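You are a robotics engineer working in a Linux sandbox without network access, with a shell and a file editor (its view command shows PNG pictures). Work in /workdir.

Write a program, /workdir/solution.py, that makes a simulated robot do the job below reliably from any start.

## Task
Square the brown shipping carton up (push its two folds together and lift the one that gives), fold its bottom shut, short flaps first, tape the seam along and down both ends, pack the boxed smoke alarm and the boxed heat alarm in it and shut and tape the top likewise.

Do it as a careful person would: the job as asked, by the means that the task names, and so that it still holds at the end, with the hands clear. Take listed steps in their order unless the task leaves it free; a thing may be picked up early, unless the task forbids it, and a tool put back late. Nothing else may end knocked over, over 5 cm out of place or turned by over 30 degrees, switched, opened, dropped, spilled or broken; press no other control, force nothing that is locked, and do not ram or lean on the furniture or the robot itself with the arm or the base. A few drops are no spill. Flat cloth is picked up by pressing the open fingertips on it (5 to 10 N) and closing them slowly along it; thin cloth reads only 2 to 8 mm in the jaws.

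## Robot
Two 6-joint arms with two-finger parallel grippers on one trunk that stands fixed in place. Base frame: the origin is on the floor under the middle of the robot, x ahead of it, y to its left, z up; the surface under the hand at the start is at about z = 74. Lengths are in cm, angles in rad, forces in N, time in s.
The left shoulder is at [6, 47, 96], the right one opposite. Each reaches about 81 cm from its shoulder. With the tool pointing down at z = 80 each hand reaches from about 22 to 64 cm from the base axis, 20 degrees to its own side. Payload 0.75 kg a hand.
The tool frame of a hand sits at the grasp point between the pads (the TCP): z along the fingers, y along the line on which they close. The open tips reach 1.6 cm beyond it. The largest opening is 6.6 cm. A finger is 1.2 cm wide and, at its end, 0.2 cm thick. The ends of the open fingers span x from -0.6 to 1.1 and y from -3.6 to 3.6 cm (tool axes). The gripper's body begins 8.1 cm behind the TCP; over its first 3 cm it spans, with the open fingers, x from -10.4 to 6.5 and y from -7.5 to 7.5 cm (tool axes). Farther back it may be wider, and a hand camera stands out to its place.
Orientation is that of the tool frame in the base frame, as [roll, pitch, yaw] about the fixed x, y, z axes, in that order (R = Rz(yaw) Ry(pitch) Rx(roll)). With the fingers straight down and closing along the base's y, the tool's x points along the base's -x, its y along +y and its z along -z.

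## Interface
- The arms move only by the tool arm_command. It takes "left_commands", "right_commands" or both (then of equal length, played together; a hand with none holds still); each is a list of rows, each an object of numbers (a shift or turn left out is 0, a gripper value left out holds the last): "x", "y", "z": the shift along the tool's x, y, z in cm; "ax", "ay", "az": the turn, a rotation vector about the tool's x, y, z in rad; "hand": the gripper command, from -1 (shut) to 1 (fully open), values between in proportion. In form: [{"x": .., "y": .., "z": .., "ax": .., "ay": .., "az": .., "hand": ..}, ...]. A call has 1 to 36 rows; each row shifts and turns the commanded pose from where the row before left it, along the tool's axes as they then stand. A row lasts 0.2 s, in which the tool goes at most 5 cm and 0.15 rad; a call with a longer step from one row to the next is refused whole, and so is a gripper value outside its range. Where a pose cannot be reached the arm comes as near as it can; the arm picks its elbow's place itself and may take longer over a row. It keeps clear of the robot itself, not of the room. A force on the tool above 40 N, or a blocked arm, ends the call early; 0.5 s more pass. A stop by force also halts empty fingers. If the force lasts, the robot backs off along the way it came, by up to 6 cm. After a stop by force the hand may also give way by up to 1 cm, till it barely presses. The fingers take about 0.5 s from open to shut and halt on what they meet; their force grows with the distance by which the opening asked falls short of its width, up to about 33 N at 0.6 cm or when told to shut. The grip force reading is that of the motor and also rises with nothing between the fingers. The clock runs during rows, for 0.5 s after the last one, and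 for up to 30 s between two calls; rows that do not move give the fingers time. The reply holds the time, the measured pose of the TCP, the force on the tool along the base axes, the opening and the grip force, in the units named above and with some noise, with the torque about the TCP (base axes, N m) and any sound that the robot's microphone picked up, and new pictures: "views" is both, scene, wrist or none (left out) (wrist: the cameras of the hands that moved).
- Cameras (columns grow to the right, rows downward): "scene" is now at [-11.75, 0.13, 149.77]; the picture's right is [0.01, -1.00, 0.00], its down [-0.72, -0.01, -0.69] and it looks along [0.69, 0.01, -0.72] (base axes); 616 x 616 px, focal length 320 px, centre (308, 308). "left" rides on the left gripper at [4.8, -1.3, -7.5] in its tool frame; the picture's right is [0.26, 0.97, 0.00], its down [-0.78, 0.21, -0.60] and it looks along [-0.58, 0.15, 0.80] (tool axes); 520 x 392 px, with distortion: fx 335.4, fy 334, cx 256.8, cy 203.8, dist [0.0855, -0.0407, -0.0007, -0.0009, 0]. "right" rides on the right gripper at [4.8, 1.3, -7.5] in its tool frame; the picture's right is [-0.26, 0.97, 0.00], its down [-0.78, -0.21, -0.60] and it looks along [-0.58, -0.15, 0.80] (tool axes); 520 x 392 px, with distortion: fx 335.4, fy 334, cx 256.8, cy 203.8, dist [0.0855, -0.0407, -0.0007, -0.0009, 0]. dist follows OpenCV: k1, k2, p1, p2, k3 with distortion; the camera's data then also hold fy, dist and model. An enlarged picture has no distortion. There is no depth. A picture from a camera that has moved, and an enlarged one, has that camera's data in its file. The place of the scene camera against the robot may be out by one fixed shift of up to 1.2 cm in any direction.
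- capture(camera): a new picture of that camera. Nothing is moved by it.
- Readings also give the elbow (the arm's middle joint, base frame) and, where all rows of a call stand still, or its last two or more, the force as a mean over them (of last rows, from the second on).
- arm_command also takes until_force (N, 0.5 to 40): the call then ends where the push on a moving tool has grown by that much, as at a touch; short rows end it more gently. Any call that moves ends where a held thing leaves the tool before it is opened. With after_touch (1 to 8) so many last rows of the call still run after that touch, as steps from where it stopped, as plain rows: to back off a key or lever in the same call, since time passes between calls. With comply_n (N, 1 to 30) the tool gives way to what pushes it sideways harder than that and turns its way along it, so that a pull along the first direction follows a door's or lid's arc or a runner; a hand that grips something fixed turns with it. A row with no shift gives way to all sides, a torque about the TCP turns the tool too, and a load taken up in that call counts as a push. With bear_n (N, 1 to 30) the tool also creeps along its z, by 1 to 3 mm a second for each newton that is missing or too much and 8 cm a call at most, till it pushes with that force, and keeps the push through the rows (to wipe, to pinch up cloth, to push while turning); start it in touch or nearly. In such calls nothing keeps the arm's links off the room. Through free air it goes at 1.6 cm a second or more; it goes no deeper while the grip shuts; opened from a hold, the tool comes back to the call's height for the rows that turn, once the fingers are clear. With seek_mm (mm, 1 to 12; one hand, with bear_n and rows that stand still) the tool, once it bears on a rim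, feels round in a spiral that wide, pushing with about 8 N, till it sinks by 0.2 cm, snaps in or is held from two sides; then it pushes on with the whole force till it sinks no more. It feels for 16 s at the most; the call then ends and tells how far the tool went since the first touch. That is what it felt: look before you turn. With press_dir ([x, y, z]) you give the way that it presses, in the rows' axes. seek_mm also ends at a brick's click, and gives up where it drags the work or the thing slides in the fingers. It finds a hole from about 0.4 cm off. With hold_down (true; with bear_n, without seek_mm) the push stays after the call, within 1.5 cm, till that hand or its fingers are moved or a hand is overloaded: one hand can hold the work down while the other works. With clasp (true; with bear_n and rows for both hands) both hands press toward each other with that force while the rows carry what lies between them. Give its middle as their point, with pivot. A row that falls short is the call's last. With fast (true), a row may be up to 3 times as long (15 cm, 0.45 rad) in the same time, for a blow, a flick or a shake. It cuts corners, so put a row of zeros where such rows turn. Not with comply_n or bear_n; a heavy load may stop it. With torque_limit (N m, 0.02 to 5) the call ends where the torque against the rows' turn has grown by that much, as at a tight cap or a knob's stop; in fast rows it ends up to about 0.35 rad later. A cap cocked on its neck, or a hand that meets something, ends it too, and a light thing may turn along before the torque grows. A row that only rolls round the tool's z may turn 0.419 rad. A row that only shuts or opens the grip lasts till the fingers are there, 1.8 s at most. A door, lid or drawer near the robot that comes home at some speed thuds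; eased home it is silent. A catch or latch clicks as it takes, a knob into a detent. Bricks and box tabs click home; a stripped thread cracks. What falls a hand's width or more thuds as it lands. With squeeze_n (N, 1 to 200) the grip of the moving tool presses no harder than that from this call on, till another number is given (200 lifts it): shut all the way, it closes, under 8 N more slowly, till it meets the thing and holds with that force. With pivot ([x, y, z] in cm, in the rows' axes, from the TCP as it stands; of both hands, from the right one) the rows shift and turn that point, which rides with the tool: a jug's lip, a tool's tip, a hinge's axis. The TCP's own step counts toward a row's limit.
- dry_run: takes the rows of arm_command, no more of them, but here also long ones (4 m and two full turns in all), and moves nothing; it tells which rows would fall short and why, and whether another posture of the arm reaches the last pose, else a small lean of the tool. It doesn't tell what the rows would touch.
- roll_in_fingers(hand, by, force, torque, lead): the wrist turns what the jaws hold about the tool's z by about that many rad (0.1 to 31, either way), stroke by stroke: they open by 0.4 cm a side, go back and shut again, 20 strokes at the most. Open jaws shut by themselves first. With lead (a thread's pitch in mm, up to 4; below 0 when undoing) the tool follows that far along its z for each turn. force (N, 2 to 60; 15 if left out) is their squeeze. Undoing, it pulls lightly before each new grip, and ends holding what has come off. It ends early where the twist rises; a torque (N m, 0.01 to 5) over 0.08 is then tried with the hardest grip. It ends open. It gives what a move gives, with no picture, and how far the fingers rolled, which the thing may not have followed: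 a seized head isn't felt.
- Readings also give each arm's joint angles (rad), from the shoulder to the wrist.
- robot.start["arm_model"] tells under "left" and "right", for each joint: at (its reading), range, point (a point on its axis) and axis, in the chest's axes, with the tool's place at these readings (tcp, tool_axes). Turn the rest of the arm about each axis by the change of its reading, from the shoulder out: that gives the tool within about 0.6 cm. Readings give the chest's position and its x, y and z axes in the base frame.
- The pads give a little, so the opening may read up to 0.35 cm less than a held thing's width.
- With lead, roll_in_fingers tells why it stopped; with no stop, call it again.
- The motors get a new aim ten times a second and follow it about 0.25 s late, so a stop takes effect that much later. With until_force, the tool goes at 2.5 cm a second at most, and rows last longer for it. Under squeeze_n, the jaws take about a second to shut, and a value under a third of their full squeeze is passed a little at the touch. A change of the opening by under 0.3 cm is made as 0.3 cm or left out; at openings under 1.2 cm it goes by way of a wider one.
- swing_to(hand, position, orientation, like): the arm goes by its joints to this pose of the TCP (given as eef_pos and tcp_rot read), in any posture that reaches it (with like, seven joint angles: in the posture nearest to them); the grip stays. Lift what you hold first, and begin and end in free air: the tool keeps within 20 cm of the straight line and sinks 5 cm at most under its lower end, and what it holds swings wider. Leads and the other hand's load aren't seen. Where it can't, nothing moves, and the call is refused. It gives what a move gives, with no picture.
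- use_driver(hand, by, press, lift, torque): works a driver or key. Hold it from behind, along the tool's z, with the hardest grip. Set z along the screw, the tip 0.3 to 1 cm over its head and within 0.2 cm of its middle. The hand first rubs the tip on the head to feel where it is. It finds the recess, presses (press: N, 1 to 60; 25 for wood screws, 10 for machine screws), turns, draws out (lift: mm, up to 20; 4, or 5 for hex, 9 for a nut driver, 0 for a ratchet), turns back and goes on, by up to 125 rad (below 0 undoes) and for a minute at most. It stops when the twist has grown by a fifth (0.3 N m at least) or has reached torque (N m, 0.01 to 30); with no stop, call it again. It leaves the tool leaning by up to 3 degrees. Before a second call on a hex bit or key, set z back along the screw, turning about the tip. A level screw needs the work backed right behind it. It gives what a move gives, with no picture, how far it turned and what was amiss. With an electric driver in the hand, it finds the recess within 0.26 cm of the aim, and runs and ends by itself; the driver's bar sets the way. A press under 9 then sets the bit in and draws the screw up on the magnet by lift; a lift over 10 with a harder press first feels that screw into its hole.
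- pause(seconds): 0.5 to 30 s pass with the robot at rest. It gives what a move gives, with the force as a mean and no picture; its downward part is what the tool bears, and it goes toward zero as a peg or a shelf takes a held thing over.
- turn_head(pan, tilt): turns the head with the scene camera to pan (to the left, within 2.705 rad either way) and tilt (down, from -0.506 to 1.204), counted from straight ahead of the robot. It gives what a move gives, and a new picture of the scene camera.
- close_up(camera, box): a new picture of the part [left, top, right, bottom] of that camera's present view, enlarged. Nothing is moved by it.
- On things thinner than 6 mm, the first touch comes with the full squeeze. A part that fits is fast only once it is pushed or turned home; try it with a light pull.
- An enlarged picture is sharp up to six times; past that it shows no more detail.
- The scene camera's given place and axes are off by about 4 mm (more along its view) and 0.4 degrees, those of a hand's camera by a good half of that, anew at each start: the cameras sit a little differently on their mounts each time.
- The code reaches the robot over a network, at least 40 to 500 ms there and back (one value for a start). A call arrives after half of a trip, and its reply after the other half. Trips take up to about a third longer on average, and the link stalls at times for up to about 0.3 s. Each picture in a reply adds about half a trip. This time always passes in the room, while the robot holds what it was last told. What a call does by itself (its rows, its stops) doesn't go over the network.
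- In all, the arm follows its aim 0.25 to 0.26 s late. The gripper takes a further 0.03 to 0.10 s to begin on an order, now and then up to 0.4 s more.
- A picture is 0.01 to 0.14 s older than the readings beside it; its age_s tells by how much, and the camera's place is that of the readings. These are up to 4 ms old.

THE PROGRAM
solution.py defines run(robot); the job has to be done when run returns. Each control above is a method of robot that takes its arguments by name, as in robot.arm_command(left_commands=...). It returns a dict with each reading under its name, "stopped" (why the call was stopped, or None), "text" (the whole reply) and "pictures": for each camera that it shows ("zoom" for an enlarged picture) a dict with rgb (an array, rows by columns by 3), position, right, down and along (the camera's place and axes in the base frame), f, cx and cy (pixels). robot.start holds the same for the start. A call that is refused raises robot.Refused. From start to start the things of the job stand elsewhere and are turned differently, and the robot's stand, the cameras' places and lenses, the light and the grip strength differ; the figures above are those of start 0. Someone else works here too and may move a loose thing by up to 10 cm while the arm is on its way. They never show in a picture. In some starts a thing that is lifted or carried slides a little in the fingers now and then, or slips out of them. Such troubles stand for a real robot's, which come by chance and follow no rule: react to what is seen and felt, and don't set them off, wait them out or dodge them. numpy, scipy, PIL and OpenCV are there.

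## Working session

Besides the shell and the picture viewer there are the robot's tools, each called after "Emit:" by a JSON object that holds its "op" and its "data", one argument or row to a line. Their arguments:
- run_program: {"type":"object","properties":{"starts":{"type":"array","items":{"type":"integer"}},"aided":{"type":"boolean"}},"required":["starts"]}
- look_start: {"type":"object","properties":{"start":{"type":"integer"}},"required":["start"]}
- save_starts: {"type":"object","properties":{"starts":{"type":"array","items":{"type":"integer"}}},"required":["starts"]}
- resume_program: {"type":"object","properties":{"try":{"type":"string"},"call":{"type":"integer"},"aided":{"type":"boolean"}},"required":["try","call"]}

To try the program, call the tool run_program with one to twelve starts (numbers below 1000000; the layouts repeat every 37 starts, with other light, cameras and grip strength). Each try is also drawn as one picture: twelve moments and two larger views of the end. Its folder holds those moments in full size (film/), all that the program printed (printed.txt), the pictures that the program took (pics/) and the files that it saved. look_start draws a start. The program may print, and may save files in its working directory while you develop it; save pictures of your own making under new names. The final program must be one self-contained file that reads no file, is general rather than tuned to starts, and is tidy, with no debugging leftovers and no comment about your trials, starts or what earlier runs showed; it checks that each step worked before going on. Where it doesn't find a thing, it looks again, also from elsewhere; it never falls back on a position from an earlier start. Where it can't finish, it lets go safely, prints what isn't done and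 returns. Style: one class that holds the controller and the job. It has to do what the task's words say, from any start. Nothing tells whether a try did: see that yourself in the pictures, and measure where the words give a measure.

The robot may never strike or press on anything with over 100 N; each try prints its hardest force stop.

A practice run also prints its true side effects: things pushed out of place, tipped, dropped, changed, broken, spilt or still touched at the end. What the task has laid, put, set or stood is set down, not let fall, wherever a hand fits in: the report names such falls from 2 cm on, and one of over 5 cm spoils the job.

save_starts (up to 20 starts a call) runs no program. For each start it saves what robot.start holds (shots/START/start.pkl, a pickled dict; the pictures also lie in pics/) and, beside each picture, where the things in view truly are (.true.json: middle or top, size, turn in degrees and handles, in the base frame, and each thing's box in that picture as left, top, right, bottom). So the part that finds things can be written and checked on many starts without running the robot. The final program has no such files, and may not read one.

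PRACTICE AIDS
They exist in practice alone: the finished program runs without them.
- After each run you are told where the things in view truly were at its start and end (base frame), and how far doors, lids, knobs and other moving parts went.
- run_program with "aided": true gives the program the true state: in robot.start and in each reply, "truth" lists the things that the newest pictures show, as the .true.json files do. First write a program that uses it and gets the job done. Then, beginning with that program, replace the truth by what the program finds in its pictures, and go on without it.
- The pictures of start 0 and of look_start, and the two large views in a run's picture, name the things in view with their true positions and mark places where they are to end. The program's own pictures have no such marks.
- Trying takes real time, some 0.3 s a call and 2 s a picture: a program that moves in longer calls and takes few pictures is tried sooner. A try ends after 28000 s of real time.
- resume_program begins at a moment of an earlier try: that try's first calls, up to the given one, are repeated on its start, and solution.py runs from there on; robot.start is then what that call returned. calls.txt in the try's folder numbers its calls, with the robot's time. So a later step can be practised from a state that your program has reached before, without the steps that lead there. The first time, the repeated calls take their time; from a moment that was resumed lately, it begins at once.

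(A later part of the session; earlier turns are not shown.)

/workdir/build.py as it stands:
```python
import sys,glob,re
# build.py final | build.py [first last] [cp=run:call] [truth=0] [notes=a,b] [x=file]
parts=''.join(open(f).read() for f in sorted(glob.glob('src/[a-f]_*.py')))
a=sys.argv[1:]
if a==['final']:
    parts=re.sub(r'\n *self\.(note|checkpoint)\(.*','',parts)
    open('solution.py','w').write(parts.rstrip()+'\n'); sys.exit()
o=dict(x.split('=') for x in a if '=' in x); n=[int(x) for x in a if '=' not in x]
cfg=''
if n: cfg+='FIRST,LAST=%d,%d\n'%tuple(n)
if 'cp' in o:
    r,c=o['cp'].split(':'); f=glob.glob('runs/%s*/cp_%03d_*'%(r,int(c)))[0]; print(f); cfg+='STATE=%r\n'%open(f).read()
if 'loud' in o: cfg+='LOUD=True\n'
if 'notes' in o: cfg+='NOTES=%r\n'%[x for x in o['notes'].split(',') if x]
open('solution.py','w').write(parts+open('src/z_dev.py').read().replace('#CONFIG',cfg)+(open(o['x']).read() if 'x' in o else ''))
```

```bash
cd /workdir && for f in runs/*/log.txt; do grep -H -B3 -E 'retry.*(slipped|has slid|ran into)' $f | cut -c6-175 | sed 's/log.txt//' ; done | grep -v '^--' | awk '{print substr($0,1,150)}' | tail -90
```

```text
121_start37/-35 q arrival 0.16 [-0.01  0.11 -0.12]  
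121_start37/-37 q arrival 0.04 [-0.02  0.   -0.04]  
121_start37/-  TEXT 39 stopped in row 6 (left hand): the held thing left the tool; the commanded pose is now the measured one
121_start37/:40 retry park_boxes a thing slipped out of the fingers  |  [39.  -7.  74.9] [ 39.  -27.5  75.2] wall 2 B 0 -0 0 0 T 0 - 0 0

121_start37/-232 still (42.3 -53.1 74.0|6) (42.3 -53.0 74.0|6) 101.22 101.71 0.89  
121_start37/-233 q arrival 0.30 [-0.13  0.24  0.12]  
121_start37/-241 gun held [ 0.09 -1.69  3.43] [ 0.   -4.86  0.  ] 0.49  
121_start37/:242 retry tape the tape gun has slid in the fingers  | (37.7 -14.6 88.9|49) wall 90 B 90 90 90 89 T 0 - 1 1 gun x -20.4 tilt 88

121_start37/-277 still (42.4 -53.4 74.0|1) (42.5 -53.3 74.0|1) 96.42 96.82 0.86  
121_start37/-278 q arrival 0.17 [0.05 0.07 0.15]  
121_start37/-284 gun held [-0.3  -1.69  2.91] [ 0.   -5.32 -0.  ] 0.46  
121_start37/:285 retry tape the tape gun has slid in the fingers  | (37.0 -13.9 88.9|49) wall 90 B 90 90 90 89 T 0 - 1 1 gun x -20.0 tilt 88

121_start37/-327 still (43.0 -53.4 74.0|2) (43.0 -53.3 74.0|2) 96.14 96.57 0.86  
121_start37/-328 q arrival 0.17 [ 0.02  0.14 -0.1 ]  
121_start37/-334 gun held [-0.02 -1.69  2.92] [ 0.   -9.26  0.  ] 0.46  
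121_start37/:335 retry tape the tape gun has slid in the fingers  | (37.6 -14.3 88.9|49) wall 90 B 90 90 90 89 T 0 - 0 2 gun x -18.7 tilt 92

121_start37/-366 still (43.1 -53.0 74.0|1) (43.1 -53.0 74.0|1) 95.28 95.51 0.86  
121_start37/-367 q arrival 0.14 [-0.02  0.07  0.12]  
121_start37/-372 gun held [ 0.05 -1.69  3.1 ] [ 0.   -3.18 -0.  ] 0.49  
121_start37/:373 retry tape the tape gun has slid in the fingers  | (36.9 -13.7 88.9|49) wall 90 B 90 90 90 89 T 0 - 1 1 gun x -19.8 tilt 87
121_start39/-254 still (48.3 -58.1 74.0|6) (48.3 -58.1 74.0|5) 100.78 100.99 0.91  
121_start39/-255 q arrival 0.25 [ 0.09 -0.23  0.05]  
121_start39/-261 gun held [-0.39 -1.69  2.53] [ 0.   -7.63 -0.  ] 0.46  
121_start39/:262 retry tape the tape gun has slid in the fingers  | (37.0 -14.8 88.9|48) wall 90 B 90 90 90 90 T 0 - 1 1 gun x -19.4 tilt 89

121_start39/-294 still (49.1 -58.6 74.0|1) (49.1 -58.5 74.0|1) 95.67 96.12 0.89  
121_start39/-295 q arrival 0.22 [-0.    0.16 -0.16]  
121_start39/-301 gun held [-0.24 -1.69  2.75] [ 0.   -7.47 -0.  ] 0.47  
121_start39/:302 retry tape the tape gun has slid in the fingers  | (36.1 -13.7 88.9|48) wall 90 B 90 90 90 90 T 0 - 1 1 gun x -19.2 tilt 90

121_start39/-343 still (48.9 -58.5 74.0|0) (48.9 -58.4 74.0|0) 96.45 96.60 0.89  
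121_start39/-344 q arrival 0.21 [ 0.11  0.17 -0.05]  
121_start39/-351 gun held [-0.28 -1.69  2.89] [ 0.   -6.38  0.  ] 0.48  
121_start39/:352 retry tape the tape gun has slid in the fingers  | (37.0 -14.8 88.9|49) wall 90 B 90 90 90 90 T 0 - 1 1 gun x -19.4 tilt 89

121_start39/-387 still (49.1 -58.7 74.0|0) (49.2 -58.7 74.0|0) 96.15 96.45 0.89  
121_start39/-388 q arrival 0.14 [0.04 0.04 0.13]  
121_start39/-393 gun held [-0.21 -1.69  2.78] [ 0.  -6.2 -0. ] 0.47  
121_start39/:394 retry tape the tape gun has slid in the fingers  | (35.9 -14.0 88.9|48) wall 90 B 90 90 90 90 T 0 - 1 1 gun x -19.1 tilt 88
121_start41/-213 still (46.8 -58.7 74.0|5) (46.8 -58.6 74.0|5) 99.94 100.18 0.91  
121_start41/-214 q arrival 0.26 [ 0.05 -0.25 -0.01]  
121_start41/-221 gun held [-4.4  -1.69  3.55] [  0.  -13.8   0. ] 0.70  
121_start41/:222 retry tape the tape gun has slid in the fingers  | (37.6 -14.3 88.9|47) wall 89 B 90 90 90 90 T 0 - 2 0 gun x -13.9 tilt 97
121_start43/-527 roll [16.6  6.  30. ] [ 0.39 -0.29  0.36]  
121_start43/-  HEARD 533 heard: thud
121_start43/-  TEXT 533 stopped in row 6 (right hand): the held thing left the tool; the commanded pose is now the measured one
121_start43/:534 retry tape a thing slipped out of the fingers thud | (37.6 -14.7 80.5|52) wall - B - - - 90 T - 90 - 90
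121_start45/-199 q arrival 0.34 [0.18 0.28 0.01]  
121_start45/-206 gun held [-4.6  -1.69  2.69] [ 0.   -8.22  0.  ] 0.54  
121_start45/-208 q arrival 1.60 [ 0.56 -1.08  1.04]  
121_start45/:209 retry tape the right hand ran into something  | (37.9 -14.4 88.9|49) wall 89 B 90 90 90 89 T 0 - 1 1 gun x 0.9 tilt 92

121_start45/-243 q arrival 0.42 [0.12 0.4  0.06]  
121_start45/-250 gun held [-4.82 -1.69  2.59] [ 0.   -7.18  0.  ] 0.53  
121_start45/-252 q arrival 1.91 [ 0.71 -1.06  1.42]  
121_start45/:253 retry tape the right hand ran into something  | (37.5 -14.2 88.9|49) wall 89 B 90 90 90 89 T 0 - 1 1 gun x 1.1 tilt 93

121_start45/-288 q arrival 0.35 [0.13 0.32 0.02]  
121_start45/-296 gun held [-4.64 -1.69  2.69] [ 0.   -8.04  0.  ] 0.52  
121_start45/-298 q arrival 2.33 [ 1.01 -1.52  1.45]  
121_start45/:299 retry tape the right hand ran into something  | (37.4 -13.9 88.9|49) wall 89 B 90 90 90 89 T 0 - 1 1 gun x 0.9 tilt 93

121_start45/-334 q arrival 0.29 [0.06 0.28 0.01]  
121_start45/-341 gun held [-4.63 -1.69  2.69] [ 0.   -7.84 -0.  ] 0.52  
121_start45/-343 q arrival 1.93 [ 0.97 -1.25  1.09]  
121_start45/:344 retry tape the right hand ran into something  | (36.9 -13.4 88.9|47) wall 90 B 90 90 90 89 T 0 - 1 1 gun x 0.9 tilt 92
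121_start48/-421 still (47.6 -53.8 74.0|3) (47.6 -53.7 74.0|3) 90.88 91.08 0.87  
121_start48/-422 q arrival 0.55 [0.44 0.33 0.04]  
121_start48/-  TEXT 427 stopped in row 4 (right hand): the held thing left the tool; the commanded pose is now the measured one
121_start48/:428 retry tape a thing slipped out of the fingers  | (38.0 -14.4 80.5|51) wall 90 B 90 - 90 90 T 90 90 88 89
128_start61/-238 roll [13.1 -5.1 44. ] [ 0.46 -0.06  0.34] snap 
128_start61/-239 roll [16.1  6.  30. ] [ 0.06 -0.1   0.24]  
128_start61/-  TEXT 245 stopped in row 9 (right hand): the held thing left the tool; the commanded pose is now the measured one
128_start61/:246 retry tape a thing slipped out of the fingers  | (37.9 -14.5 88.9|51) wall - B - - - - T - - 1 -
128_start63/-58 q arrival 0.08 [ 0.02 -0.08  0.01]  
128_start63/-59 q arrival 0.11 [0.11 0.02 0.  ]  
128_start63/-  TEXT 61 stopped in row 7 (left hand): the held thing left the tool; the commanded pose is now the measured one
128_start63/:62 retry park_boxes a thing slipped out of the fingers  |  [43.  -5.  74.9] [ 47.  -25.1  75.2] wall 2 B 0 -0 0 0 T 0 - 0 0
128_start64/-419 still (43.2 -63.9 74.0|3) (43.2 -63.9 74.0|3) 106.60 106.62 0.91  
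128_start64/-420 q arrival 0.44 [0.22 0.38 0.  ]  
128_start64/-429 gun held [-4.9  -1.69  4.85] [  0.   -22.07  -0.  ] 0.62  
128_start64/:430 retry tape the tape gun has slid in the fingers  | (37.5 -13.8 80.5|50) [28.1 -6.  80.5] [ 31.9 -20.5  80.5] wall 90 B - - - - T 90 9
128_start67/-58 q arrival 0.44 [-0.18  0.17 -0.36]  
128_start67/-61 q arrival 0.18 [0.11 0.08 0.13]  
128_start67/-66 q arrival 2.00 [ 0.19 -0.16  1.98]  
128_start67/:67 retry park_boxes the left hand ran into something  |  [ 38.1 -13.5  74.9] [ 34.6 -33.7  75.2] wall 2 B 0 - 0 0 T - - - 0
```

Emit:
{"op": "run_program", "data": {
  "starts": [69,70,71,72,73,74,75,76,77,78,79,80]
}}

```text
start 69: the program ran to its end; ended at 887 s after 511 calls; force stops 0; side effects: none; picture: runs/129_start69/film.png
truly, at the start (base frame, cm): brown shipping carton middle [38.7, -14.5, 74.2], turned -93.0 degrees; boxed smoke alarm middle [32.1, 10.6, 79.2], turned -107.0 degrees; brown shipping carton inside top [33.0, -14.2, 82.8], turned -93.0 degrees; boxed heat alarm middle [51.2, 16.9, 79.2], turned 48.0 degrees; brown shipping carton left bottom flap middle [28.6, -10.5, 74.9], turned to 0.0 degrees (shut 90.0, open 0.0); brown shipping carton front bottom flap middle [28.0, -13.9, 74.2], turned to 0.0 degrees (shut 90.0, open 0.0); brown shipping carton left wall middle [38.8, -11.0, 74.9], turned to 2.0 degrees (shut 90.0, open 0.0); brown shipping carton back bottom flap middle [27.2, -30.9, 75.2], turned to 0.0 degrees (shut 90.0, open 0.0); brown shipping carton back wall middle [37.8, -31.4, 75.2], turned to 178.0 degrees (shut 90.0, open 0.0); brown shipping carton left top flap middle [49.1, -11.5, 74.9], turned to 0.0 degrees (shut 90.0, open 0.0); brown shipping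 carton front top flap middle [49.3, -15.0, 74.2], turned to 0.0 degrees (shut 90.0, open 0.0); brown shipping carton back top flap middle [48.4, -32.0, 75.2], turned to 0.0 degrees (shut 90.0, open 0.0)
truly, at the end (base frame, cm): brown shipping carton middle [43.8, -7.4, 80.5], turned -41.0 degrees; boxed smoke alarm middle [42.3, -17.6, 79.9], turned 137.0 degrees; boxed heat alarm middle [33.9, -10.0, 79.9], turned 136.0 degrees; brown shipping carton back top flap middle [35.4, -17.4, 86.8], turned to 90.1 degrees (shut 90.0, open 0.0); brown shipping carton right top flap middle [44.2, -19.2, 86.4], turned to 89.9 degrees (shut 90.0, open 0.0); brown shipping carton back wall middle [32.6, -20.7, 80.5], turned to 90.2 degrees (shut 90.0, open 0.0); brown shipping carton front top flap middle [41.0, -10.7, 86.8], turned to 90.2 degrees (shut 90.0, open 0.0); brown shipping carton right wall middle [47.5, -22.0, 80.5], turned to 89.8 degrees (shut 90.0, open 0.0); brown shipping carton left top flap middle [32.2, -8.9, 86.4], turned to 89.9 degrees (shut 90.0, open 0.0); red tape gun middle [43.0, -53.8, 76.9], turned 3.0 degrees
truly, parts that move: brown shipping carton left bottom flap turns from 90 (shut) to 0 (open) degrees: 0 at the start, 0 to 102.4 on the way, 89.7 at the end; brown shipping carton front bottom flap turns from 90 (shut) to 0 (open) degrees: 0 at the start, -2.4 to 90.3 on the way, 90 at the end; brown shipping carton left wall turns from 90 (shut) to 0 (open) degrees: 2 at the start, 2 to 135 on the way, 89.8 at the end; brown shipping carton back bottom flap turns from 90 (shut) to 0 (open) degrees: 0 at the start, -5.3 to 90.3 on the way, 90 at the end; brown shipping carton back wall turns from 90 (shut) to 0 (open) degrees: 178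 at the start, 45 to 178 on the way, 90.2 at the end; brown shipping carton left top flap turns from 90 (shut) to 0 (open) degrees: 0 at the start, 0 to 97.9 on the way, 89.9 at the end; brown shipping carton front top flap turns from 90 (shut) to 0 (open) degrees: 0 at the start, -10.4 to 90.3 on the way, 90.2 at the end; brown shipping carton back top flap turns from 90 (shut) to 0 (open) degrees: 0 at the start, -5.8 to 90.3 on the way, 90.1 at the end

start 70: the program ran to its end; ended at 954 s after 485 calls; force stops 0; side effects: none; picture: runs/129_start70/film.png
truly, at the start (base frame, cm): boxed smoke alarm middle [56.2, 16.9, 79.2], turned 121.0 degrees; brown shipping carton inside top [33.3, -10.5, 82.8], turned -90.0 degrees; boxed heat alarm middle [31.6, 8.6, 79.2], turned -69.0 degrees; brown shipping carton left bottom flap middle [28.8, -7.0, 74.9], turned to 0.0 degrees (shut 90.0, open 0.0); brown shipping carton front bottom flap middle [28.4, -10.5, 74.2], turned to 0.0 degrees (shut 90.0, open 0.0); brown shipping carton left wall middle [39.0, -7.0, 74.9], turned to 2.0 degrees (shut 90.0, open 0.0); brown shipping carton back bottom flap middle [28.4, -27.5, 75.2], turned to 0.0 degrees (shut 90.0, open 0.0); brown shipping carton back wall middle [39.0, -27.5, 75.2], turned to 178.0 degrees (shut 90.0, open 0.0); brown shipping carton left top flap middle [49.2, -7.0, 74.9], turned to 0.0 degrees (shut 90.0, open 0.0); brown shipping carton front top flap middle [49.6, -10.5, 74.2], turned to 0.0 degrees (shut 90.0, open 0.0); brown shipping carton back top flap middle [49.6, -27.5, 75.2], turned to 0.0 degrees (shut 90.0, open 0.0)
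truly, at the end (base frame, cm): brown shipping carton middle [43.6, -6.9, 80.5], turned -33.0 degrees; brown shipping carton back top flap middle [36.5, -17.9, 86.8], turned to 89.7 degrees (shut 90.0, open 0.0); brown shipping carton right top flap middle [45.5, -18.5, 86.4], turned to 89.7 degrees (shut 90.0, open 0.0); brown shipping carton back wall middle [34.1, -21.5, 80.5], turned to 90.2 degrees (shut 90.0, open 0.0); brown shipping carton left top flap middle [32.3, -10.0, 86.4], turned to 89.7 degrees (shut 90.0, open 0.0); brown shipping carton front top flap middle [41.2, -10.6, 86.8], turned to 89.5 degrees (shut 90.0, open 0.0); red tape gun middle [43.4, -53.9, 76.9], turned 2.0 degrees; brown shipping carton right wall middle [49.1, -20.9, 80.5], turned to 89.8 degrees (shut 90.0, open 0.0)
truly, parts that move: brown shipping carton left bottom flap turns from 90 (shut) to 0 (open) degrees: 0 at the start, 0 to 92.6 on the way, 89.7 at the end; brown shipping carton front bottom flap turns from 90 (shut) to 0 (open) degrees: 0 at the start, -6.2 to 90 on the way, 90 at the end; brown shipping carton left wall turns from 90 (shut) to 0 (open) degrees: 2 at the start, 2 to 135 on the way, 89.8 at the end; brown shipping carton back bottom flap turns from 90 (shut) to 0 (open) degrees: 0 at the start, -6 to 90 on the way, 90 at the end; brown shipping carton back wall turns from 90 (shut) to 0 (open) degrees: 178 at the start, 45 to 178 on the way, 90.2 at the end; brown shipping carton left top flap turns from 90 (shut) to 0 (open) degrees: 0 at the start, 0 to 94.7 on the way, 89.7 at the end; brown shipping carton front top flap turns from 90 (shut) to 0 (open) degrees: 0 at the start, -11.5 to 90 on the way, 89.5 at the end; brown shipping carton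 back top flap turns from 90 (shut) to 0 (open) degrees: 0 at the start, -8.2 to 90.1 on the way, 89.7 at the end

start 71: the program ran to its end; ended at 1002 s after 465 calls; force stops 0; side effects: none; picture: runs/129_start71/film.png
truly, at the start (base frame, cm): brown shipping carton middle [37.2, -23.4, 74.2], turned -71.0 degrees; boxed smoke alarm middle [36.0, 7.2, 79.2], turned 104.0 degrees; brown shipping carton inside top [31.8, -25.2, 82.8], turned -71.0 degrees; boxed heat alarm middle [47.0, 4.3, 79.2], turned -91.0 degrees; brown shipping carton left top flap middle [45.7, -16.7, 74.9], turned to 0.0 degrees (shut 90.0, open 0.0); brown shipping carton left wall middle [36.0, -20.1, 74.9], turned to 2.0 degrees (shut 90.0, open 0.0); brown shipping carton back wall middle [42.7, -39.4, 75.2], turned to 178.0 degrees (shut 90.0, open 0.0); brown shipping carton back bottom flap middle [32.6, -42.9, 75.2], turned to 0.0 degrees (shut 90.0, open 0.0); brown shipping carton front top flap middle [47.2, -19.9, 74.2], turned to 0.0 degrees (shut 90.0, open 0.0); brown shipping carton back top flap middle [52.8, -36.0, 75.2], turned to 0.0 degrees (shut 90.0, open 0.0); brown shipping carton left bottom flap middle [26.3, -23.4, 74.9], turned to 0.0 degrees (shut 90.0, open 0.0); brown shipping carton front bottom flap middle [27.1, -26.9, 74.2], turned to 0.0 degrees (shut 90.0, open 0.0); red tape gun middle [42.4, -63.8, 76.9], turned 5.0 degrees
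truly, at the end (base frame, cm): brown shipping carton middle [43.7, -7.9, 80.5], turned -42.0 degrees; boxed smoke alarm middle [41.8, -17.6, 79.9], turned 139.0 degrees; boxed heat alarm middle [33.3, -9.9, 79.9], turned -41.0 degrees; brown shipping carton back top flap middle [35.0, -17.7, 86.8], turned to 89.8 degrees (shut 90.0, open 0.0); brown shipping carton right top flap middle [43.7, -19.7, 86.4], turned to 89.7 degrees (shut 90.0, open 0.0); brown shipping carton back wall middle [32.1, -20.9, 80.5], turned to 90.3 degrees (shut 90.0, open 0.0); brown shipping carton right wall middle [47.0, -22.5, 80.5], turned to 89.7 degrees (shut 90.0, open 0.0); brown shipping carton front top flap middle [40.8, -11.1, 86.8], turned to 90.0 degrees (shut 90.0, open 0.0); brown shipping carton left top flap middle [32.1, -9.1, 86.4], turned to 89.7 degrees (shut 90.0, open 0.0)
truly, parts that move: brown shipping carton left top flap turns from 90 (shut) to 0 (open) degrees: 0 at the start, 0 to 97.9 on the way, 89.7 at the end; brown shipping carton left wall turns from 90 (shut) to 0 (open) degrees: 2 at the start, 2 to 135 on the way, 89.7 at the end; brown shipping carton back wall turns from 90 (shut) to 0 (open) degrees: 178 at the start, 45 to 178 on the way, 90.3 at the end; brown shipping carton back bottom flap turns from 90 (shut) to 0 (open) degrees: 0 at the start, -3.5 to 90.3 on the way, 90 at the end; brown shipping carton front top flap turns from 90 (shut) to 0 (open) degrees: 0 at the start, -7.9 to 90.1 on the way, 90 at the end; brown shipping carton back top flap turns from 90 (shut) to 0 (open) degrees: 0 at the start, -7.3 to 90.3 on the way, 89.8 at the end; brown shipping carton left bottom flap turns from 90 (shut) to 0 (open) degrees: 0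 at the start, 0 to 99 on the way, 89.7 at the end; brown shipping carton front bottom flap turns from 90 (shut) to 0 (open) degrees: 0 at the start, -3.8 to 90.3 on the way, 90 at the end

start 72: the program ran to its end; ended at 1016 s after 478 calls; force stops 0; side effects: none; picture: runs/129_start72/film.png
truly, at the start (base frame, cm): brown shipping carton middle [43.2, -9.6, 74.2], turned -118.0 degrees; boxed smoke alarm middle [51.1, 11.1, 79.2], turned 46.0 degrees; brown shipping carton inside top [38.1, -6.9, 82.8], turned -118.0 degrees; boxed heat alarm middle [39.3, 25.1, 79.2], turned -82.0 degrees; brown shipping carton front bottom flap middle [33.7, -4.6, 74.2], turned to 0.0 degrees (shut 90.0, open 0.0); brown shipping carton left bottom flap middle [35.7, -1.7, 74.9], turned to 0.0 degrees (shut 90.0, open 0.0); brown shipping carton left wall middle [44.8, -6.5, 74.9], turned to 2.0 degrees (shut 90.0, open 0.0); brown shipping carton back bottom flap middle [25.8, -19.7, 75.2], turned to 0.0 degrees (shut 90.0, open 0.0); brown shipping carton back wall middle [35.2, -24.6, 75.2], turned to 178.0 degrees (shut 90.0, open 0.0); brown shipping carton left top flap middle [53.9, -11.2, 74.9], turned to 0.0 degrees (shut 90.0, open 0.0); brown shipping carton front top flap middle [52.6, -14.5, 74.2], turned to 0.0 degrees (shut 90.0, open 0.0); brown shipping carton back top flap middle [44.7, -29.6, 75.2], turned to 0.0 degrees (shut 90.0, open 0.0); carton leaflet middle [73.0, -7.0, 87.3], turned -85.0 degrees
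truly, at the end (base frame, cm): brown shipping carton middle [43.1, -7.7, 80.5], turned -43.0 degrees; brown shipping carton back top flap middle [34.3, -17.3, 86.8], turned to 90.2 degrees (shut 90.0, open 0.0); brown shipping carton right top flap middle [43.0, -19.4, 86.4], turned to 90.0 degrees (shut 90.0, open 0.0); brown shipping carton back wall middle [31.4, -20.5, 80.5], turned to 90.2 degrees (shut 90.0, open 0.0); brown shipping carton right wall middle [46.2, -22.4, 80.5], turned to 89.8 degrees (shut 90.0, open 0.0); brown shipping carton front top flap middle [40.2, -10.9, 86.8], turned to 90.2 degrees (shut 90.0, open 0.0); brown shipping carton left top flap middle [31.5, -8.8, 86.4], turned to 90.0 degrees (shut 90.0, open 0.0); red tape gun middle [45.1, -48.3, 76.9], turned 4.0 degrees
truly, parts that move: brown shipping carton front bottom flap turns from 90 (shut) to 0 (open) degrees: 0 at the start, -4.1 to 90.3 on the way, 90 at the end; brown shipping carton left bottom flap turns from 90 (shut) to 0 (open) degrees: 0 at the start, 0 to 100.8 on the way, 89.7 at the end; brown shipping carton left wall turns from 90 (shut) to 0 (open) degrees: 2 at the start, 2 to 135 on the way, 89.8 at the end; brown shipping carton back bottom flap turns from 90 (shut) to 0 (open) degrees: 0 at the start, -4.1 to 90.3 on the way, 90 at the end; brown shipping carton back wall turns from 90 (shut) to 0 (open) degrees: 178 at the start, 45 to 178 on the way, 90.2 at the end; brown shipping carton left top flap turns from 90 (shut) to 0 (open) degrees: 0 at the start, 0 to 97.9 on the way, 90 at the end; brown shipping carton front top flap turns from 90 (shut) to 0 (open) degrees: 0 at the start, -8.6 to 90.3 on the way, 90.2 at the end; brown shipping carton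 back top flap turns from 90 (shut) to 0 (open) degrees: 0 at the start, -7.2 to 90.3 on the way, 90.2 at the end

start 73: the program ran to its end; ended at 815 s after 471 calls; force stops 0; side effects: none; picture: runs/129_start73/film.png
truly, at the start (base frame, cm): brown shipping carton middle [41.4, -3.0, 74.2], turned -81.0 degrees; boxed smoke alarm middle [34.7, 19.5, 79.2], turned 150.0 degrees; brown shipping carton inside top [35.7, -3.8, 82.8], turned -81.0 degrees; boxed heat alarm middle [57.3, 16.9, 79.2], turned 160.0 degrees; brown shipping carton left bottom flap middle [30.7, -1.1, 74.9], turned to 0.0 degrees (shut 90.0, open 0.0); brown shipping carton front bottom flap middle [30.9, -4.6, 74.2], turned to 0.0 degrees (shut 90.0, open 0.0); brown shipping carton left wall middle [40.8, 0.5, 74.9], turned to 2.0 degrees (shut 90.0, open 0.0); brown shipping carton back bottom flap middle [33.5, -21.4, 75.2], turned to 0.0 degrees (shut 90.0, open 0.0); brown shipping carton back wall middle [44.0, -19.7, 75.2], turned to 178.0 degrees (shut 90.0, open 0.0); brown shipping carton left top flap middle [50.9, 2.1, 74.9], turned to 0.0 degrees (shut 90.0, open 0.0); brown shipping carton front top flap middle [51.9, -1.3, 74.2], turned to 0.0 degrees (shut 90.0, open 0.0); brown shipping carton back top flap middle [54.5, -18.1, 75.2], turned to 0.0 degrees (shut 90.0, open 0.0)
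truly, at the end (base frame, cm): brown shipping carton middle [43.8, -7.9, 80.5], turned -41.0 degrees; boxed smoke alarm middle [42.5, -17.9, 79.9], turned 141.0 degrees; boxed heat alarm middle [33.5, -10.2, 79.9], turned 141.0 degrees; brown shipping carton back top flap middle [35.4, -17.9, 86.8], turned to 90.1 degrees (shut 90.0, open 0.0); brown shipping carton right top flap middle [44.0, -19.7, 86.4], turned to 90.0 degrees (shut 90.0, open 0.0); brown shipping carton back wall middle [32.5, -21.1, 80.5], turned to 90.9 degrees (shut 90.0, open 0.0); brown shipping carton front top flap middle [41.0, -11.2, 86.8], turned to 90.3 degrees (shut 90.0, open 0.0); brown shipping carton left top flap middle [32.3, -9.3, 86.4], turned to 90.0 degrees (shut 90.0, open 0.0); brown shipping carton right wall middle [47.3, -22.6, 80.5], turned to 89.1 degrees (shut 90.0, open 0.0); red tape gun middle [48.3, -53.5, 76.9], turned 6.0 degrees
truly, parts that move: brown shipping carton left bottom flap turns from 90 (shut) to 0 (open) degrees: 0 at the start, 0 to 101 on the way, 89.7 at the end; brown shipping carton front bottom flap turns from 90 (shut) to 0 (open) degrees: 0 at the start, -2.1 to 90.3 on the way, 90 at the end; brown shipping carton left wall turns from 90 (shut) to 0 (open) degrees: 2 at the start, 2 to 134.3 on the way, 89.1 at the end; brown shipping carton back bottom flap turns from 90 (shut) to 0 (open) degrees: 0 at the start, -3 to 90.3 on the way, 90 at the end; brown shipping carton back wall turns from 90 (shut) to 0 (open) degrees: 178 at the start, 45.7 to 178 on the way, 90.9 at the end; brown shipping carton left top flap turns from 90 (shut) to 0 (open) degrees: 0 at the start, 0 to 97.9 on the way, 90 at the end; brown shipping carton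 front top flap turns from 90 (shut) to 0 (open) degrees: 0 at the start, -6.5 to 90.3 on the way, 90.3 at the end; brown shipping carton back top flap turns from 90 (shut) to 0 (open) degrees: 0 at the start, -6.2 to 90.3 on the way, 90.1 at the end

start 74: the program ran to its end; ended at 926 s after 473 calls; force stops 0; side effects: none; picture: runs/129_start74/film.png
truly, at the start (base frame, cm): brown shipping carton middle [39.0, -10.5, 74.2], turned -90.0 degrees; boxed smoke alarm middle [31.4, 16.4, 79.2], turned 143.0 degrees; brown shipping carton inside top [33.3, -10.5, 82.8], turned -90.0 degrees; boxed heat alarm middle [49.1, 19.3, 79.2], turned 123.0 degrees; brown shipping carton left bottom flap middle [28.8, -7.0, 74.9], turned to 0.0 degrees (shut 90.0, open 0.0); brown shipping carton left wall middle [39.0, -7.0, 74.9], turned to 2.0 degrees (shut 90.0, open 0.0); brown shipping carton front bottom flap middle [28.4, -10.5, 74.2], turned to 0.0 degrees (shut 90.0, open 0.0); brown shipping carton left top flap middle [49.2, -7.0, 74.9], turned to 0.0 degrees (shut 90.0, open 0.0); brown shipping carton front top flap middle [49.6, -10.5, 74.2], turned to 0.0 degrees (shut 90.0, open 0.0); brown shipping carton back bottom flap middle [28.4, -27.5, 75.2], turned to 0.0 degrees (shut 90.0, open 0.0); brown shipping carton back wall middle [39.0, -27.5, 75.2], turned to 178.0 degrees (shut 90.0, open 0.0); brown shipping carton back top flap middle [49.6, -27.5, 75.2], turned to 0.0 degrees (shut 90.0, open 0.0)
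truly, at the end (base frame, cm): brown shipping carton middle [43.5, -8.0, 80.5], turned -42.0 degrees; boxed smoke alarm middle [41.9, -18.3, 79.9], turned 133.0 degrees; boxed heat alarm middle [33.6, -10.6, 79.9], turned 132.0 degrees; brown shipping carton back top flap middle [34.8, -17.7, 86.8], turned to 90.0 degrees (shut 90.0, open 0.0); brown shipping carton right top flap middle [43.5, -19.7, 86.4], turned to 89.7 degrees (shut 90.0, open 0.0); brown shipping carton back wall middle [31.9, -20.9, 80.5], turned to 90.2 degrees (shut 90.0, open 0.0); brown shipping carton front top flap middle [40.6, -11.2, 86.8], turned to 90.0 degrees (shut 90.0, open 0.0); brown shipping carton right wall middle [46.7, -22.6, 80.5], turned to 89.8 degrees (shut 90.0, open 0.0); brown shipping carton left top flap middle [31.9, -9.1, 86.4], turned to 89.7 degrees (shut 90.0, open 0.0); red tape gun middle [42.8, -54.1, 76.9], turned 1.0 degrees
truly, parts that move: brown shipping carton left bottom flap turns from 90 (shut) to 0 (open) degrees: 0 at the start, 0 to 100.3 on the way, 89.7 at the end; brown shipping carton left wall turns from 90 (shut) to 0 (open) degrees: 2 at the start, 2 to 135 on the way, 89.8 at the end; brown shipping carton front bottom flap turns from 90 (shut) to 0 (open) degrees: 0 at the start, -4.3 to 90.3 on the way, 90 at the end; brown shipping carton left top flap turns from 90 (shut) to 0 (open) degrees: 0 at the start, -0.2 to 97.8 on the way, 89.7 at the end; brown shipping carton front top flap turns from 90 (shut) to 0 (open) degrees: 0 at the start, -10.9 to 90.3 on the way, 90 at the end; brown shipping carton back bottom flap turns from 90 (shut) to 0 (open) degrees: 0 at the start, -7.8 to 90.1 on the way, 90 at the end; brown shipping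 carton back wall turns from 90 (shut) to 0 (open) degrees: 178 at the start, 45 to 178 on the way, 90.2 at the end; brown shipping carton back top flap turns from 90 (shut) to 0 (open) degrees: 0 at the start, -8.3 to 90.3 on the way, 90 at the end

start 75: the program ran to its end; ended at 645 s after 324 calls; force stops 0; side effects: sh smoke is still touched; sh heat is still touched; picture: runs/129_start75/film.png
truly, at the start (base frame, cm): brown shipping carton middle [47.3, -5.0, 74.2], turned -95.0 degrees; boxed smoke alarm middle [50.3, 18.6, 79.2], turned -113.0 degrees; brown shipping carton inside top [41.6, -4.5, 82.8], turned -95.0 degrees; boxed heat alarm middle [39.4, 30.4, 79.2], turned -177.0 degrees; brown shipping carton left bottom flap middle [37.4, -0.6, 74.9], turned to 0.0 degrees (shut 90.0, open 0.0); brown shipping carton front bottom flap middle [36.7, -4.1, 74.2], turned to 0.0 degrees (shut 90.0, open 0.0); brown shipping carton left wall middle [47.6, -1.5, 74.9], turned to 2.0 degrees (shut 90.0, open 0.0); brown shipping carton back bottom flap middle [35.2, -21.0, 75.2], turned to 0.0 degrees (shut 90.0, open 0.0); brown shipping carton back wall middle [45.8, -21.9, 75.2], turned to 178.0 degrees (shut 90.0, open 0.0); brown shipping carton left top flap middle [57.8, -2.4, 74.9], turned to 0.0 degrees (shut 90.0, open 0.0); brown shipping carton front top flap middle [57.9, -6.0, 74.2], turned to 0.0 degrees (shut 90.0, open 0.0); brown shipping carton back top flap middle [56.4, -22.9, 75.2], turned to 0.0 degrees (shut 90.0, open 0.0)
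truly, at the end (base frame, cm): brown shipping carton middle [38.2, 2.2, 74.2], turned -91.0 degrees; boxed smoke alarm middle [6.8, -3.0, 88.5], turned 90.0 degrees; brown shipping carton inside top [32.5, 2.3, 82.8], turned -91.0 degrees; boxed heat alarm middle [-6.3, -3.5, 88.5], turned 90.0 degrees; red tape gun middle [47.4, -43.8, 76.9], turned 5.0 degrees; brown shipping carton right bottom flap middle [27.8, -18.2, 74.5], turned to 0.0 degrees (shut 90.0, open 0.0); brown shipping carton right wall middle [38.0, -18.3, 74.5], turned to 2.0 degrees (shut 90.0, open 0.0); brown shipping carton back bottom flap middle [27.4, -14.7, 75.2], turned to 0.0 degrees (shut 90.0, open 0.0)
truly, parts that move: brown shipping carton left bottom flap turns from 90 (shut) to 0 (open) degrees: 0 at the start, 0 to 0 on the way, 0 at the end; brown shipping carton front bottom flap turns from 90 (shut) to 0 (open) degrees: 0 at the start, 0 to 0.1 on the way, 0.1 at the end; brown shipping carton left wall turns from 90 (shut) to 0 (open) degrees: 2 at the start, 2 to 2 on the way, 2 at the end; brown shipping carton back bottom flap turns from 90 (shut) to 0 (open) degrees: 0 at the start, 0 to 0 on the way, 0 at the end; brown shipping carton back wall turns from 90 (shut) to 0 (open) degrees: 178 at the start, 178 to 178 on the way, 178 at the end; brown shipping carton left top flap turns from 90 (shut) to 0 (open) degrees: 0 at the start, 0 to 0 on the way, 0 at the end; brown shipping carton front top flap turns from 90 (shut) to 0 (open) degrees: 0 at the start, 0 to 0 on the way, 0 at the end; brown shipping carton back top flap turns from 90 (shut) to 0 (open) degrees: 0 at the start, 0 to 0 on the way, 0 at the end
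Not done, because the carton did not stay square: squaring the carton up, standing the carton bottom up, folding the bottom shut, taping the bottom, turning the carton over, packing the alarms, folding the top shut, taping the top.

start 76: the program ran to its end; ended at 943 s after 456 calls; force stops 0; side effects: none; picture: runs/129_start76/film.png
truly, at the start (base frame, cm): brown shipping carton middle [41.0, -12.9, 74.2], turned -94.0 degrees; boxed smoke alarm middle [37.1, 12.1, 79.2], turned 104.0 degrees; brown shipping carton inside top [35.3, -12.4, 82.8], turned -94.0 degrees; boxed heat alarm middle [48.4, 7.0, 79.2], turned 112.0 degrees; brown shipping carton left bottom flap middle [31.0, -8.6, 74.9], turned to 0.0 degrees (shut 90.0, open 0.0); brown shipping carton front bottom flap middle [30.4, -12.1, 74.2], turned to 0.0 degrees (shut 90.0, open 0.0); brown shipping carton left wall middle [41.2, -9.4, 74.9], turned to 2.0 degrees (shut 90.0, open 0.0); brown shipping carton back bottom flap middle [29.1, -29.0, 75.2], turned to 0.0 degrees (shut 90.0, open 0.0); brown shipping carton back wall middle [39.7, -29.8, 75.2], turned to 178.0 degrees (shut 90.0, open 0.0); brown shipping carton left top flap middle [51.5, -10.1, 74.9], turned to 0.0 degrees (shut 90.0, open 0.0); brown shipping carton front top flap middle [51.6, -13.6, 74.2], turned to 0.0 degrees (shut 90.0, open 0.0); brown shipping carton back top flap middle [50.3, -30.6, 75.2], turned to 0.0 degrees (shut 90.0, open 0.0)
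truly, at the end (base frame, cm): brown shipping carton middle [43.2, -8.1, 80.5], turned -42.0 degrees; boxed smoke alarm middle [41.4, -18.5, 79.9], turned 131.0 degrees; boxed heat alarm middle [33.4, -10.9, 79.9], turned 133.0 degrees; brown shipping carton back top flap middle [34.4, -17.8, 86.8], turned to 90.1 degrees (shut 90.0, open 0.0); brown shipping carton right top flap middle [43.2, -19.9, 86.4], turned to 89.8 degrees (shut 90.0, open 0.0); brown shipping carton back wall middle [31.5, -21.0, 80.5], turned to 90.2 degrees (shut 90.0, open 0.0); brown shipping carton front top flap middle [40.3, -11.3, 86.8], turned to 90.1 degrees (shut 90.0, open 0.0); brown shipping carton right wall middle [46.4, -22.8, 80.5], turned to 89.8 degrees (shut 90.0, open 0.0); brown shipping carton left top flap middle [31.6, -9.3, 86.4], turned to 89.8 degrees (shut 90.0, open 0.0)
truly, parts that move: brown shipping carton left bottom flap turns from 90 (shut) to 0 (open) degrees: 0 at the start, 0 to 102.7 on the way, 89.7 at the end; brown shipping carton front bottom flap turns from 90 (shut) to 0 (open) degrees: 0 at the start, -2.9 to 90.3 on the way, 90 at the end; brown shipping carton left wall turns from 90 (shut) to 0 (open) degrees: 2 at the start, 2 to 135 on the way, 89.8 at the end; brown shipping carton back bottom flap turns from 90 (shut) to 0 (open) degrees: 0 at the start, -7.5 to 90.3 on the way, 90 at the end; brown shipping carton back wall turns from 90 (shut) to 0 (open) degrees: 178 at the start, 45 to 178 on the way, 90.2 at the end; brown shipping carton left top flap turns from 90 (shut) to 0 (open) degrees: 0 at the start, -0.5 to 97.9 on the way, 89.8 at the end; brown shipping carton front top flap turns from 90 (shut) to 0 (open) degrees: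 0 at the start, -10.5 to 90.1 on the way, 90.1 at the end; brown shipping carton back top flap turns from 90 (shut) to 0 (open) degrees: 0 at the start, -7.6 to 90.3 on the way, 90.1 at the end

start 77: the program ran to its end; ended at 934 s after 455 calls; force stops 0; side effects: none; picture: runs/129_start77/film.png
truly, at the start (base frame, cm): brown shipping carton middle [39.5, -11.6, 74.2], turned -80.0 degrees; boxed smoke alarm middle [28.8, 9.6, 79.2], turned -124.0 degrees; brown shipping carton inside top [33.9, -12.7, 82.8], turned -80.0 degrees; boxed heat alarm middle [42.1, 13.9, 79.2], turned -58.0 degrees; brown shipping carton left bottom flap middle [28.8, -10.0, 74.9], turned to 0.0 degrees (shut 90.0, open 0.0); brown shipping carton front bottom flap middle [29.1, -13.6, 74.2], turned to 0.0 degrees (shut 90.0, open 0.0); brown shipping carton left wall middle [38.9, -8.2, 74.9], turned to 2.0 degrees (shut 90.0, open 0.0); brown shipping carton back bottom flap middle [32.2, -30.3, 75.2], turned to 0.0 degrees (shut 90.0, open 0.0); brown shipping carton back wall middle [42.6, -28.3, 75.2], turned to 178.0 degrees (shut 90.0, open 0.0); brown shipping carton left top flap middle [49.0, -6.3, 74.9], turned to 0.0 degrees (shut 90.0, open 0.0); brown shipping carton front top flap middle [50.0, -9.7, 74.2], turned to 0.0 degrees (shut 90.0, open 0.0); brown shipping carton back top flap middle [53.1, -26.4, 75.2], turned to 0.0 degrees (shut 90.0, open 0.0)
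truly, at the end (base frame, cm): brown shipping carton middle [43.2, -8.2, 80.5], turned -43.0 degrees; boxed smoke alarm middle [41.8, -18.2, 79.9], turned 137.0 degrees; boxed heat alarm middle [33.2, -10.2, 79.9], turned -43.0 degrees; brown shipping carton back top flap middle [34.3, -17.8, 86.8], turned to 90.2 degrees (shut 90.0, open 0.0); brown shipping carton right top flap middle [43.0, -20.0, 86.4], turned to 90.0 degrees (shut 90.0, open 0.0); brown shipping carton back wall middle [31.4, -21.0, 80.5], turned to 90.3 degrees (shut 90.0, open 0.0); brown shipping carton right wall middle [46.2, -22.9, 80.5], turned to 89.7 degrees (shut 90.0, open 0.0); brown shipping carton front top flap middle [40.2, -11.4, 86.8], turned to 90.2 degrees (shut 90.0, open 0.0); brown shipping carton left top flap middle [31.5, -9.2, 86.4], turned to 90.0 degrees (shut 90.0, open 0.0); red tape gun middle [43.2, -53.8, 76.9], turned 4.0 degrees
truly, parts that move: brown shipping carton left bottom flap turns from 90 (shut) to 0 (open) degrees: 0 at the start, 0 to 103.5 on the way, 89.7 at the end; brown shipping carton front bottom flap turns from 90 (shut) to 0 (open) degrees: 0 at the start, -3 to 90.3 on the way, 90 at the end; brown shipping carton left wall turns from 90 (shut) to 0 (open) degrees: 2 at the start, 2 to 135 on the way, 89.7 at the end; brown shipping carton back bottom flap turns from 90 (shut) to 0 (open) degrees: 0 at the start, -4.9 to 90.3 on the way, 90 at the end; brown shipping carton back wall turns from 90 (shut) to 0 (open) degrees: 178 at the start, 45 to 178 on the way, 90.3 at the end; brown shipping carton left top flap turns from 90 (shut) to 0 (open) degrees: 0 at the start, 0 to 98 on the way, 90 at the end; brown shipping carton front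 top flap turns from 90 (shut) to 0 (open) degrees: 0 at the start, -8.6 to 90.3 on the way, 90.2 at the end; brown shipping carton back top flap turns from 90 (shut) to 0 (open) degrees: 0 at the start, -6.4 to 90.3 on the way, 90.2 at the end

start 78: the program ran to its end; ended at 883 s after 468 calls; force stops 0; side effects: none; picture: runs/129_start78/film.png
truly, at the start (base frame, cm): brown shipping carton middle [44.0, -15.5, 74.2], turned -90.0 degrees; boxed smoke alarm middle [33.6, 9.0, 79.2], turned 22.0 degrees; brown shipping carton inside top [38.3, -15.5, 82.8], turned -90.0 degrees; boxed heat alarm middle [51.7, 17.3, 79.2], turned 48.0 degrees; brown shipping carton front bottom flap middle [33.4, -15.5, 74.2], turned to 0.0 degrees (shut 90.0, open 0.0); brown shipping carton left bottom flap middle [33.8, -12.0, 74.9], turned to 0.0 degrees (shut 90.0, open 0.0); brown shipping carton left wall middle [44.0, -12.0, 74.9], turned to 2.0 degrees (shut 90.0, open 0.0); brown shipping carton back bottom flap middle [33.4, -32.5, 75.2], turned to 0.0 degrees (shut 90.0, open 0.0); brown shipping carton back wall middle [44.0, -32.5, 75.2], turned to 178.0 degrees (shut 90.0, open 0.0); brown shipping carton left top flap middle [54.2, -12.0, 74.9], turned to 0.0 degrees (shut 90.0, open 0.0); brown shipping carton front top flap middle [54.6, -15.5, 74.2], turned to 0.0 degrees (shut 90.0, open 0.0); brown shipping carton back top flap middle [54.6, -32.5, 75.2], turned to 0.0 degrees (shut 90.0, open 0.0)
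truly, at the end (base frame, cm): brown shipping carton middle [43.7, -7.8, 80.5], turned -42.0 degrees; boxed smoke alarm middle [41.8, -17.3, 79.9], turned -38.0 degrees; brown shipping carton inside top [38.0, -14.3, 74.8], turned -42.0 degrees; boxed heat alarm middle [33.4, -9.6, 79.9], turned 141.0 degrees; brown shipping carton back top flap middle [35.2, -17.7, 86.8], turned to 89.9 degrees (shut 90.0, open 0.0); brown shipping carton right top flap middle [43.9, -19.7, 86.4], turned to 89.7 degrees (shut 90.0, open 0.0); brown shipping carton back wall middle [32.3, -20.9, 80.5], turned to 90.9 degrees (shut 90.0, open 0.0); brown shipping carton front top flap middle [40.9, -11.1, 86.8], turned to 90.0 degrees (shut 90.0, open 0.0); brown shipping carton right wall middle [47.1, -22.5, 80.5], turned to 89.1 degrees (shut 90.0, open 0.0); brown shipping carton left top flap middle [32.2, -9.1, 86.4], turned to 89.7 degrees (shut 90.0, open 0.0); red tape gun middle [48.2, -58.5, 76.9], turned 7.0 degrees
truly, parts that move: brown shipping carton front bottom flap turns from 90 (shut) to 0 (open) degrees: 0 at the start, -4.5 to 90.3 on the way, 90 at the end; brown shipping carton left bottom flap turns from 90 (shut) to 0 (open) degrees: 0 at the start, -0.1 to 101.8 on the way, 89.7 at the end; brown shipping carton left wall turns from 90 (shut) to 0 (open) degrees: 2 at the start, 2 to 135 on the way, 89.1 at the end; brown shipping carton back bottom flap turns from 90 (shut) to 0 (open) degrees: 0 at the start, -1.7 to 90.3 on the way, 90 at the end; brown shipping carton back wall turns from 90 (shut) to 0 (open) degrees: 178 at the start, 45 to 178 on the way, 90.9 at the end; brown shipping carton left top flap turns from 90 (shut) to 0 (open) degrees: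 0 at the start, 0 to 97.9 on the way, 89.7 at the end; brown shipping carton front top flap turns from 90 (shut) to 0 (open) degrees: 0 at the start, -5.8 to 90 on the way, 90 at the end; brown shipping carton back top flap turns from 90 (shut) to 0 (open) degrees: 0 at the start, -7.6 to 90.3 on the way, 89.9 at the end

start 79: the program ran to its end; ended at 925 s after 471 calls; force stops 0; side effects: none; picture: runs/129_start79/film.png
truly, at the start (base frame, cm): brown shipping carton middle [34.3, -24.0, 74.2], turned -62.0 degrees; boxed smoke alarm middle [30.8, 4.6, 79.2], turned 70.0 degrees; brown shipping carton inside top [29.3, -26.7, 82.8], turned -62.0 degrees; boxed heat alarm middle [48.6, 4.4, 79.2], turned 162.0 degrees; brown shipping carton left wall middle [32.7, -20.9, 74.9], turned to 2.0 degrees (shut 90.0, open 0.0); brown shipping carton left bottom flap middle [23.6, -25.7, 74.9], turned to 0.0 degrees (shut 90.0, open 0.0); brown shipping carton front bottom flap middle [24.9, -29.0, 74.2], turned to 0.0 degrees (shut 90.0, open 0.0); brown shipping carton left top flap middle [41.7, -16.1, 74.9], turned to 0.0 degrees (shut 90.0, open 0.0); brown shipping carton back wall middle [42.3, -39.0, 75.2], turned to 178.0 degrees (shut 90.0, open 0.0); brown shipping carton front top flap middle [43.7, -19.0, 74.2], turned to 0.0 degrees (shut 90.0, open 0.0); brown shipping carton back bottom flap middle [32.9, -44.0, 75.2], turned to 0.0 degrees (shut 90.0, open 0.0); brown shipping carton back top flap middle [51.7, -34.1, 75.2], turned to -0.0 degrees (shut 90.0, open 0.0)
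truly, at the end (base frame, cm): brown shipping carton middle [43.8, -8.5, 80.5], turned -42.0 degrees; boxed smoke alarm middle [41.4, -18.2, 79.9], turned -43.0 degrees; brown shipping carton inside top [38.0, -14.9, 74.8], turned -42.0 degrees; boxed heat alarm middle [33.5, -10.8, 79.9], turned -43.0 degrees; brown shipping carton back top flap middle [35.1, -18.2, 86.8], turned to 90.2 degrees (shut 90.0, open 0.0); brown shipping carton right top flap middle [43.8, -20.2, 86.4], turned to 90.0 degrees (shut 90.0, open 0.0); brown shipping carton back wall middle [32.2, -21.4, 80.5], turned to 90.2 degrees (shut 90.0, open 0.0); brown shipping carton front top flap middle [40.9, -11.7, 86.8], turned to 90.2 degrees (shut 90.0, open 0.0); brown shipping carton right wall middle [47.0, -23.1, 80.5], turned to 89.8 degrees (shut 90.0, open 0.0); brown shipping carton left top flap middle [32.2, -9.6, 86.4], turned to 90.0 degrees (shut 90.0, open 0.0)
truly, parts that move: brown shipping carton left wall turns from 90 (shut) to 0 (open) degrees: 2 at the start, 2 to 135 on the way, 89.8 at the end; brown shipping carton left bottom flap turns from 90 (shut) to 0 (open) degrees: 0 at the start, 0 to 102.9 on the way, 89.7 at the end; brown shipping carton front bottom flap turns from 90 (shut) to 0 (open) degrees: 0 at the start, -4.2 to 90.3 on the way, 90 at the end; brown shipping carton left top flap turns from 90 (shut) to 0 (open) degrees: 0 at the start, 0 to 97.9 on the way, 90 at the end; brown shipping carton back wall turns from 90 (shut) to 0 (open) degrees: 178 at the start, 45 to 178 on the way, 90.2 at the end; brown shipping carton front top flap turns from 90 (shut) to 0 (open) degrees: 0 at the start, -9.4 to 90.3 on the way, 90.2 at the end; brown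 shipping carton back bottom flap turns from 90 (shut) to 0 (open) degrees: 0 at the start, -4.4 to 90.3 on the way, 90 at the end; brown shipping carton back top flap turns from 90 (shut) to 0 (open) degrees: -0 at the start, -6.8 to 90.3 on the way, 90.2 at the end

start 80: the program ran to its end; ended at 926 s after 503 calls; force stops 0; side effects: none; picture: runs/129_start80/film.png
truly, at the start (base frame, cm): boxed smoke alarm middle [34.6, 13.0, 79.2], turned -4.0 degrees; brown shipping carton inside top [30.9, -10.6, 82.8], turned -82.0 degrees; boxed heat alarm middle [49.8, 16.8, 79.2], turned -153.0 degrees; brown shipping carton left bottom flap middle [25.9, -7.8, 74.9], turned to 0.0 degrees (shut 90.0, open 0.0); brown shipping carton front bottom flap middle [26.0, -11.3, 74.2], turned to 0.0 degrees (shut 90.0, open 0.0); brown shipping carton left wall middle [36.1, -6.4, 74.9], turned to 2.0 degrees (shut 90.0, open 0.0); brown shipping carton back bottom flap middle [28.4, -28.2, 75.2], turned to 0.0 degrees (shut 90.0, open 0.0); brown shipping carton left top flap middle [46.2, -4.9, 74.9], turned to 0.0 degrees (shut 90.0, open 0.0); brown shipping carton back wall middle [39.0, -26.7, 75.2], turned to 178.0 degrees (shut 90.0, open 0.0); brown shipping carton front top flap middle [47.1, -8.3, 74.2], turned to 0.0 degrees (shut 90.0, open 0.0); brown shipping carton back top flap middle [49.5, -25.1, 75.2], turned to 0.0 degrees (shut 90.0, open 0.0)
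truly, at the end (base frame, cm): brown shipping carton middle [43.7, -7.7, 80.5], turned -34.0 degrees; brown shipping carton back top flap middle [36.4, -18.6, 86.9], turned to 88.9 degrees (shut 90.0, open 0.0); brown shipping carton right top flap middle [45.4, -19.4, 86.4], turned to 89.7 degrees (shut 90.0, open 0.0); brown shipping carton back wall middle [34.0, -22.1, 80.5], turned to 90.1 degrees (shut 90.0, open 0.0); brown shipping carton left top flap middle [32.3, -10.5, 86.4], turned to 89.7 degrees (shut 90.0, open 0.0); brown shipping carton front top flap middle [41.3, -11.3, 86.9], turned to 89.0 degrees (shut 90.0, open 0.0); red tape gun middle [42.8, -54.5, 76.9], turned 4.0 degrees; brown shipping carton right wall middle [48.9, -21.8, 80.5], turned to 89.9 degrees (shut 90.0, open 0.0); brown shipping carton left wall middle [28.7, -8.1, 80.5], turned to 89.9 degrees (shut 90.0, open 0.0)
truly, parts that move: brown shipping carton left bottom flap turns from 90 (shut) to 0 (open) degrees: 0 at the start, 0 to 95.4 on the way, 89.7 at the end; brown shipping carton front bottom flap turns from 90 (shut) to 0 (open) degrees: 0 at the start, -7.2 to 90.3 on the way, 90 at the end; brown shipping carton left wall turns from 90 (shut) to 0 (open) degrees: 2 at the start, 2 to 135 on the way, 89.9 at the end; brown shipping carton back bottom flap turns from 90 (shut) to 0 (open) degrees: 0 at the start, -3.3 to 90.3 on the way, 90 at the end; brown shipping carton left top flap turns from 90 (shut) to 0 (open) degrees: 0 at the start, 0 to 94.2 on the way, 89.7 at the end; brown shipping carton back wall turns from 90 (shut) to 0 (open) degrees: 178 at the start, 45 to 178 on the way, 90.1 at the end; brown shipping carton front top flap turns from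 90 (shut) to 0 (open) degrees: 0 at the start, -8.6 to 90 on the way, 89 at the end; brown shipping carton back top flap turns from 90 (shut) to 0 (open) degrees: 0 at the start, -8.8 to 90.3 on the way, 88.9 at the end
```

```bash
cd /workdir && cp solution.py final_129.py && python3 build.py 0 2 notes=x
```

```text
(no output)
```

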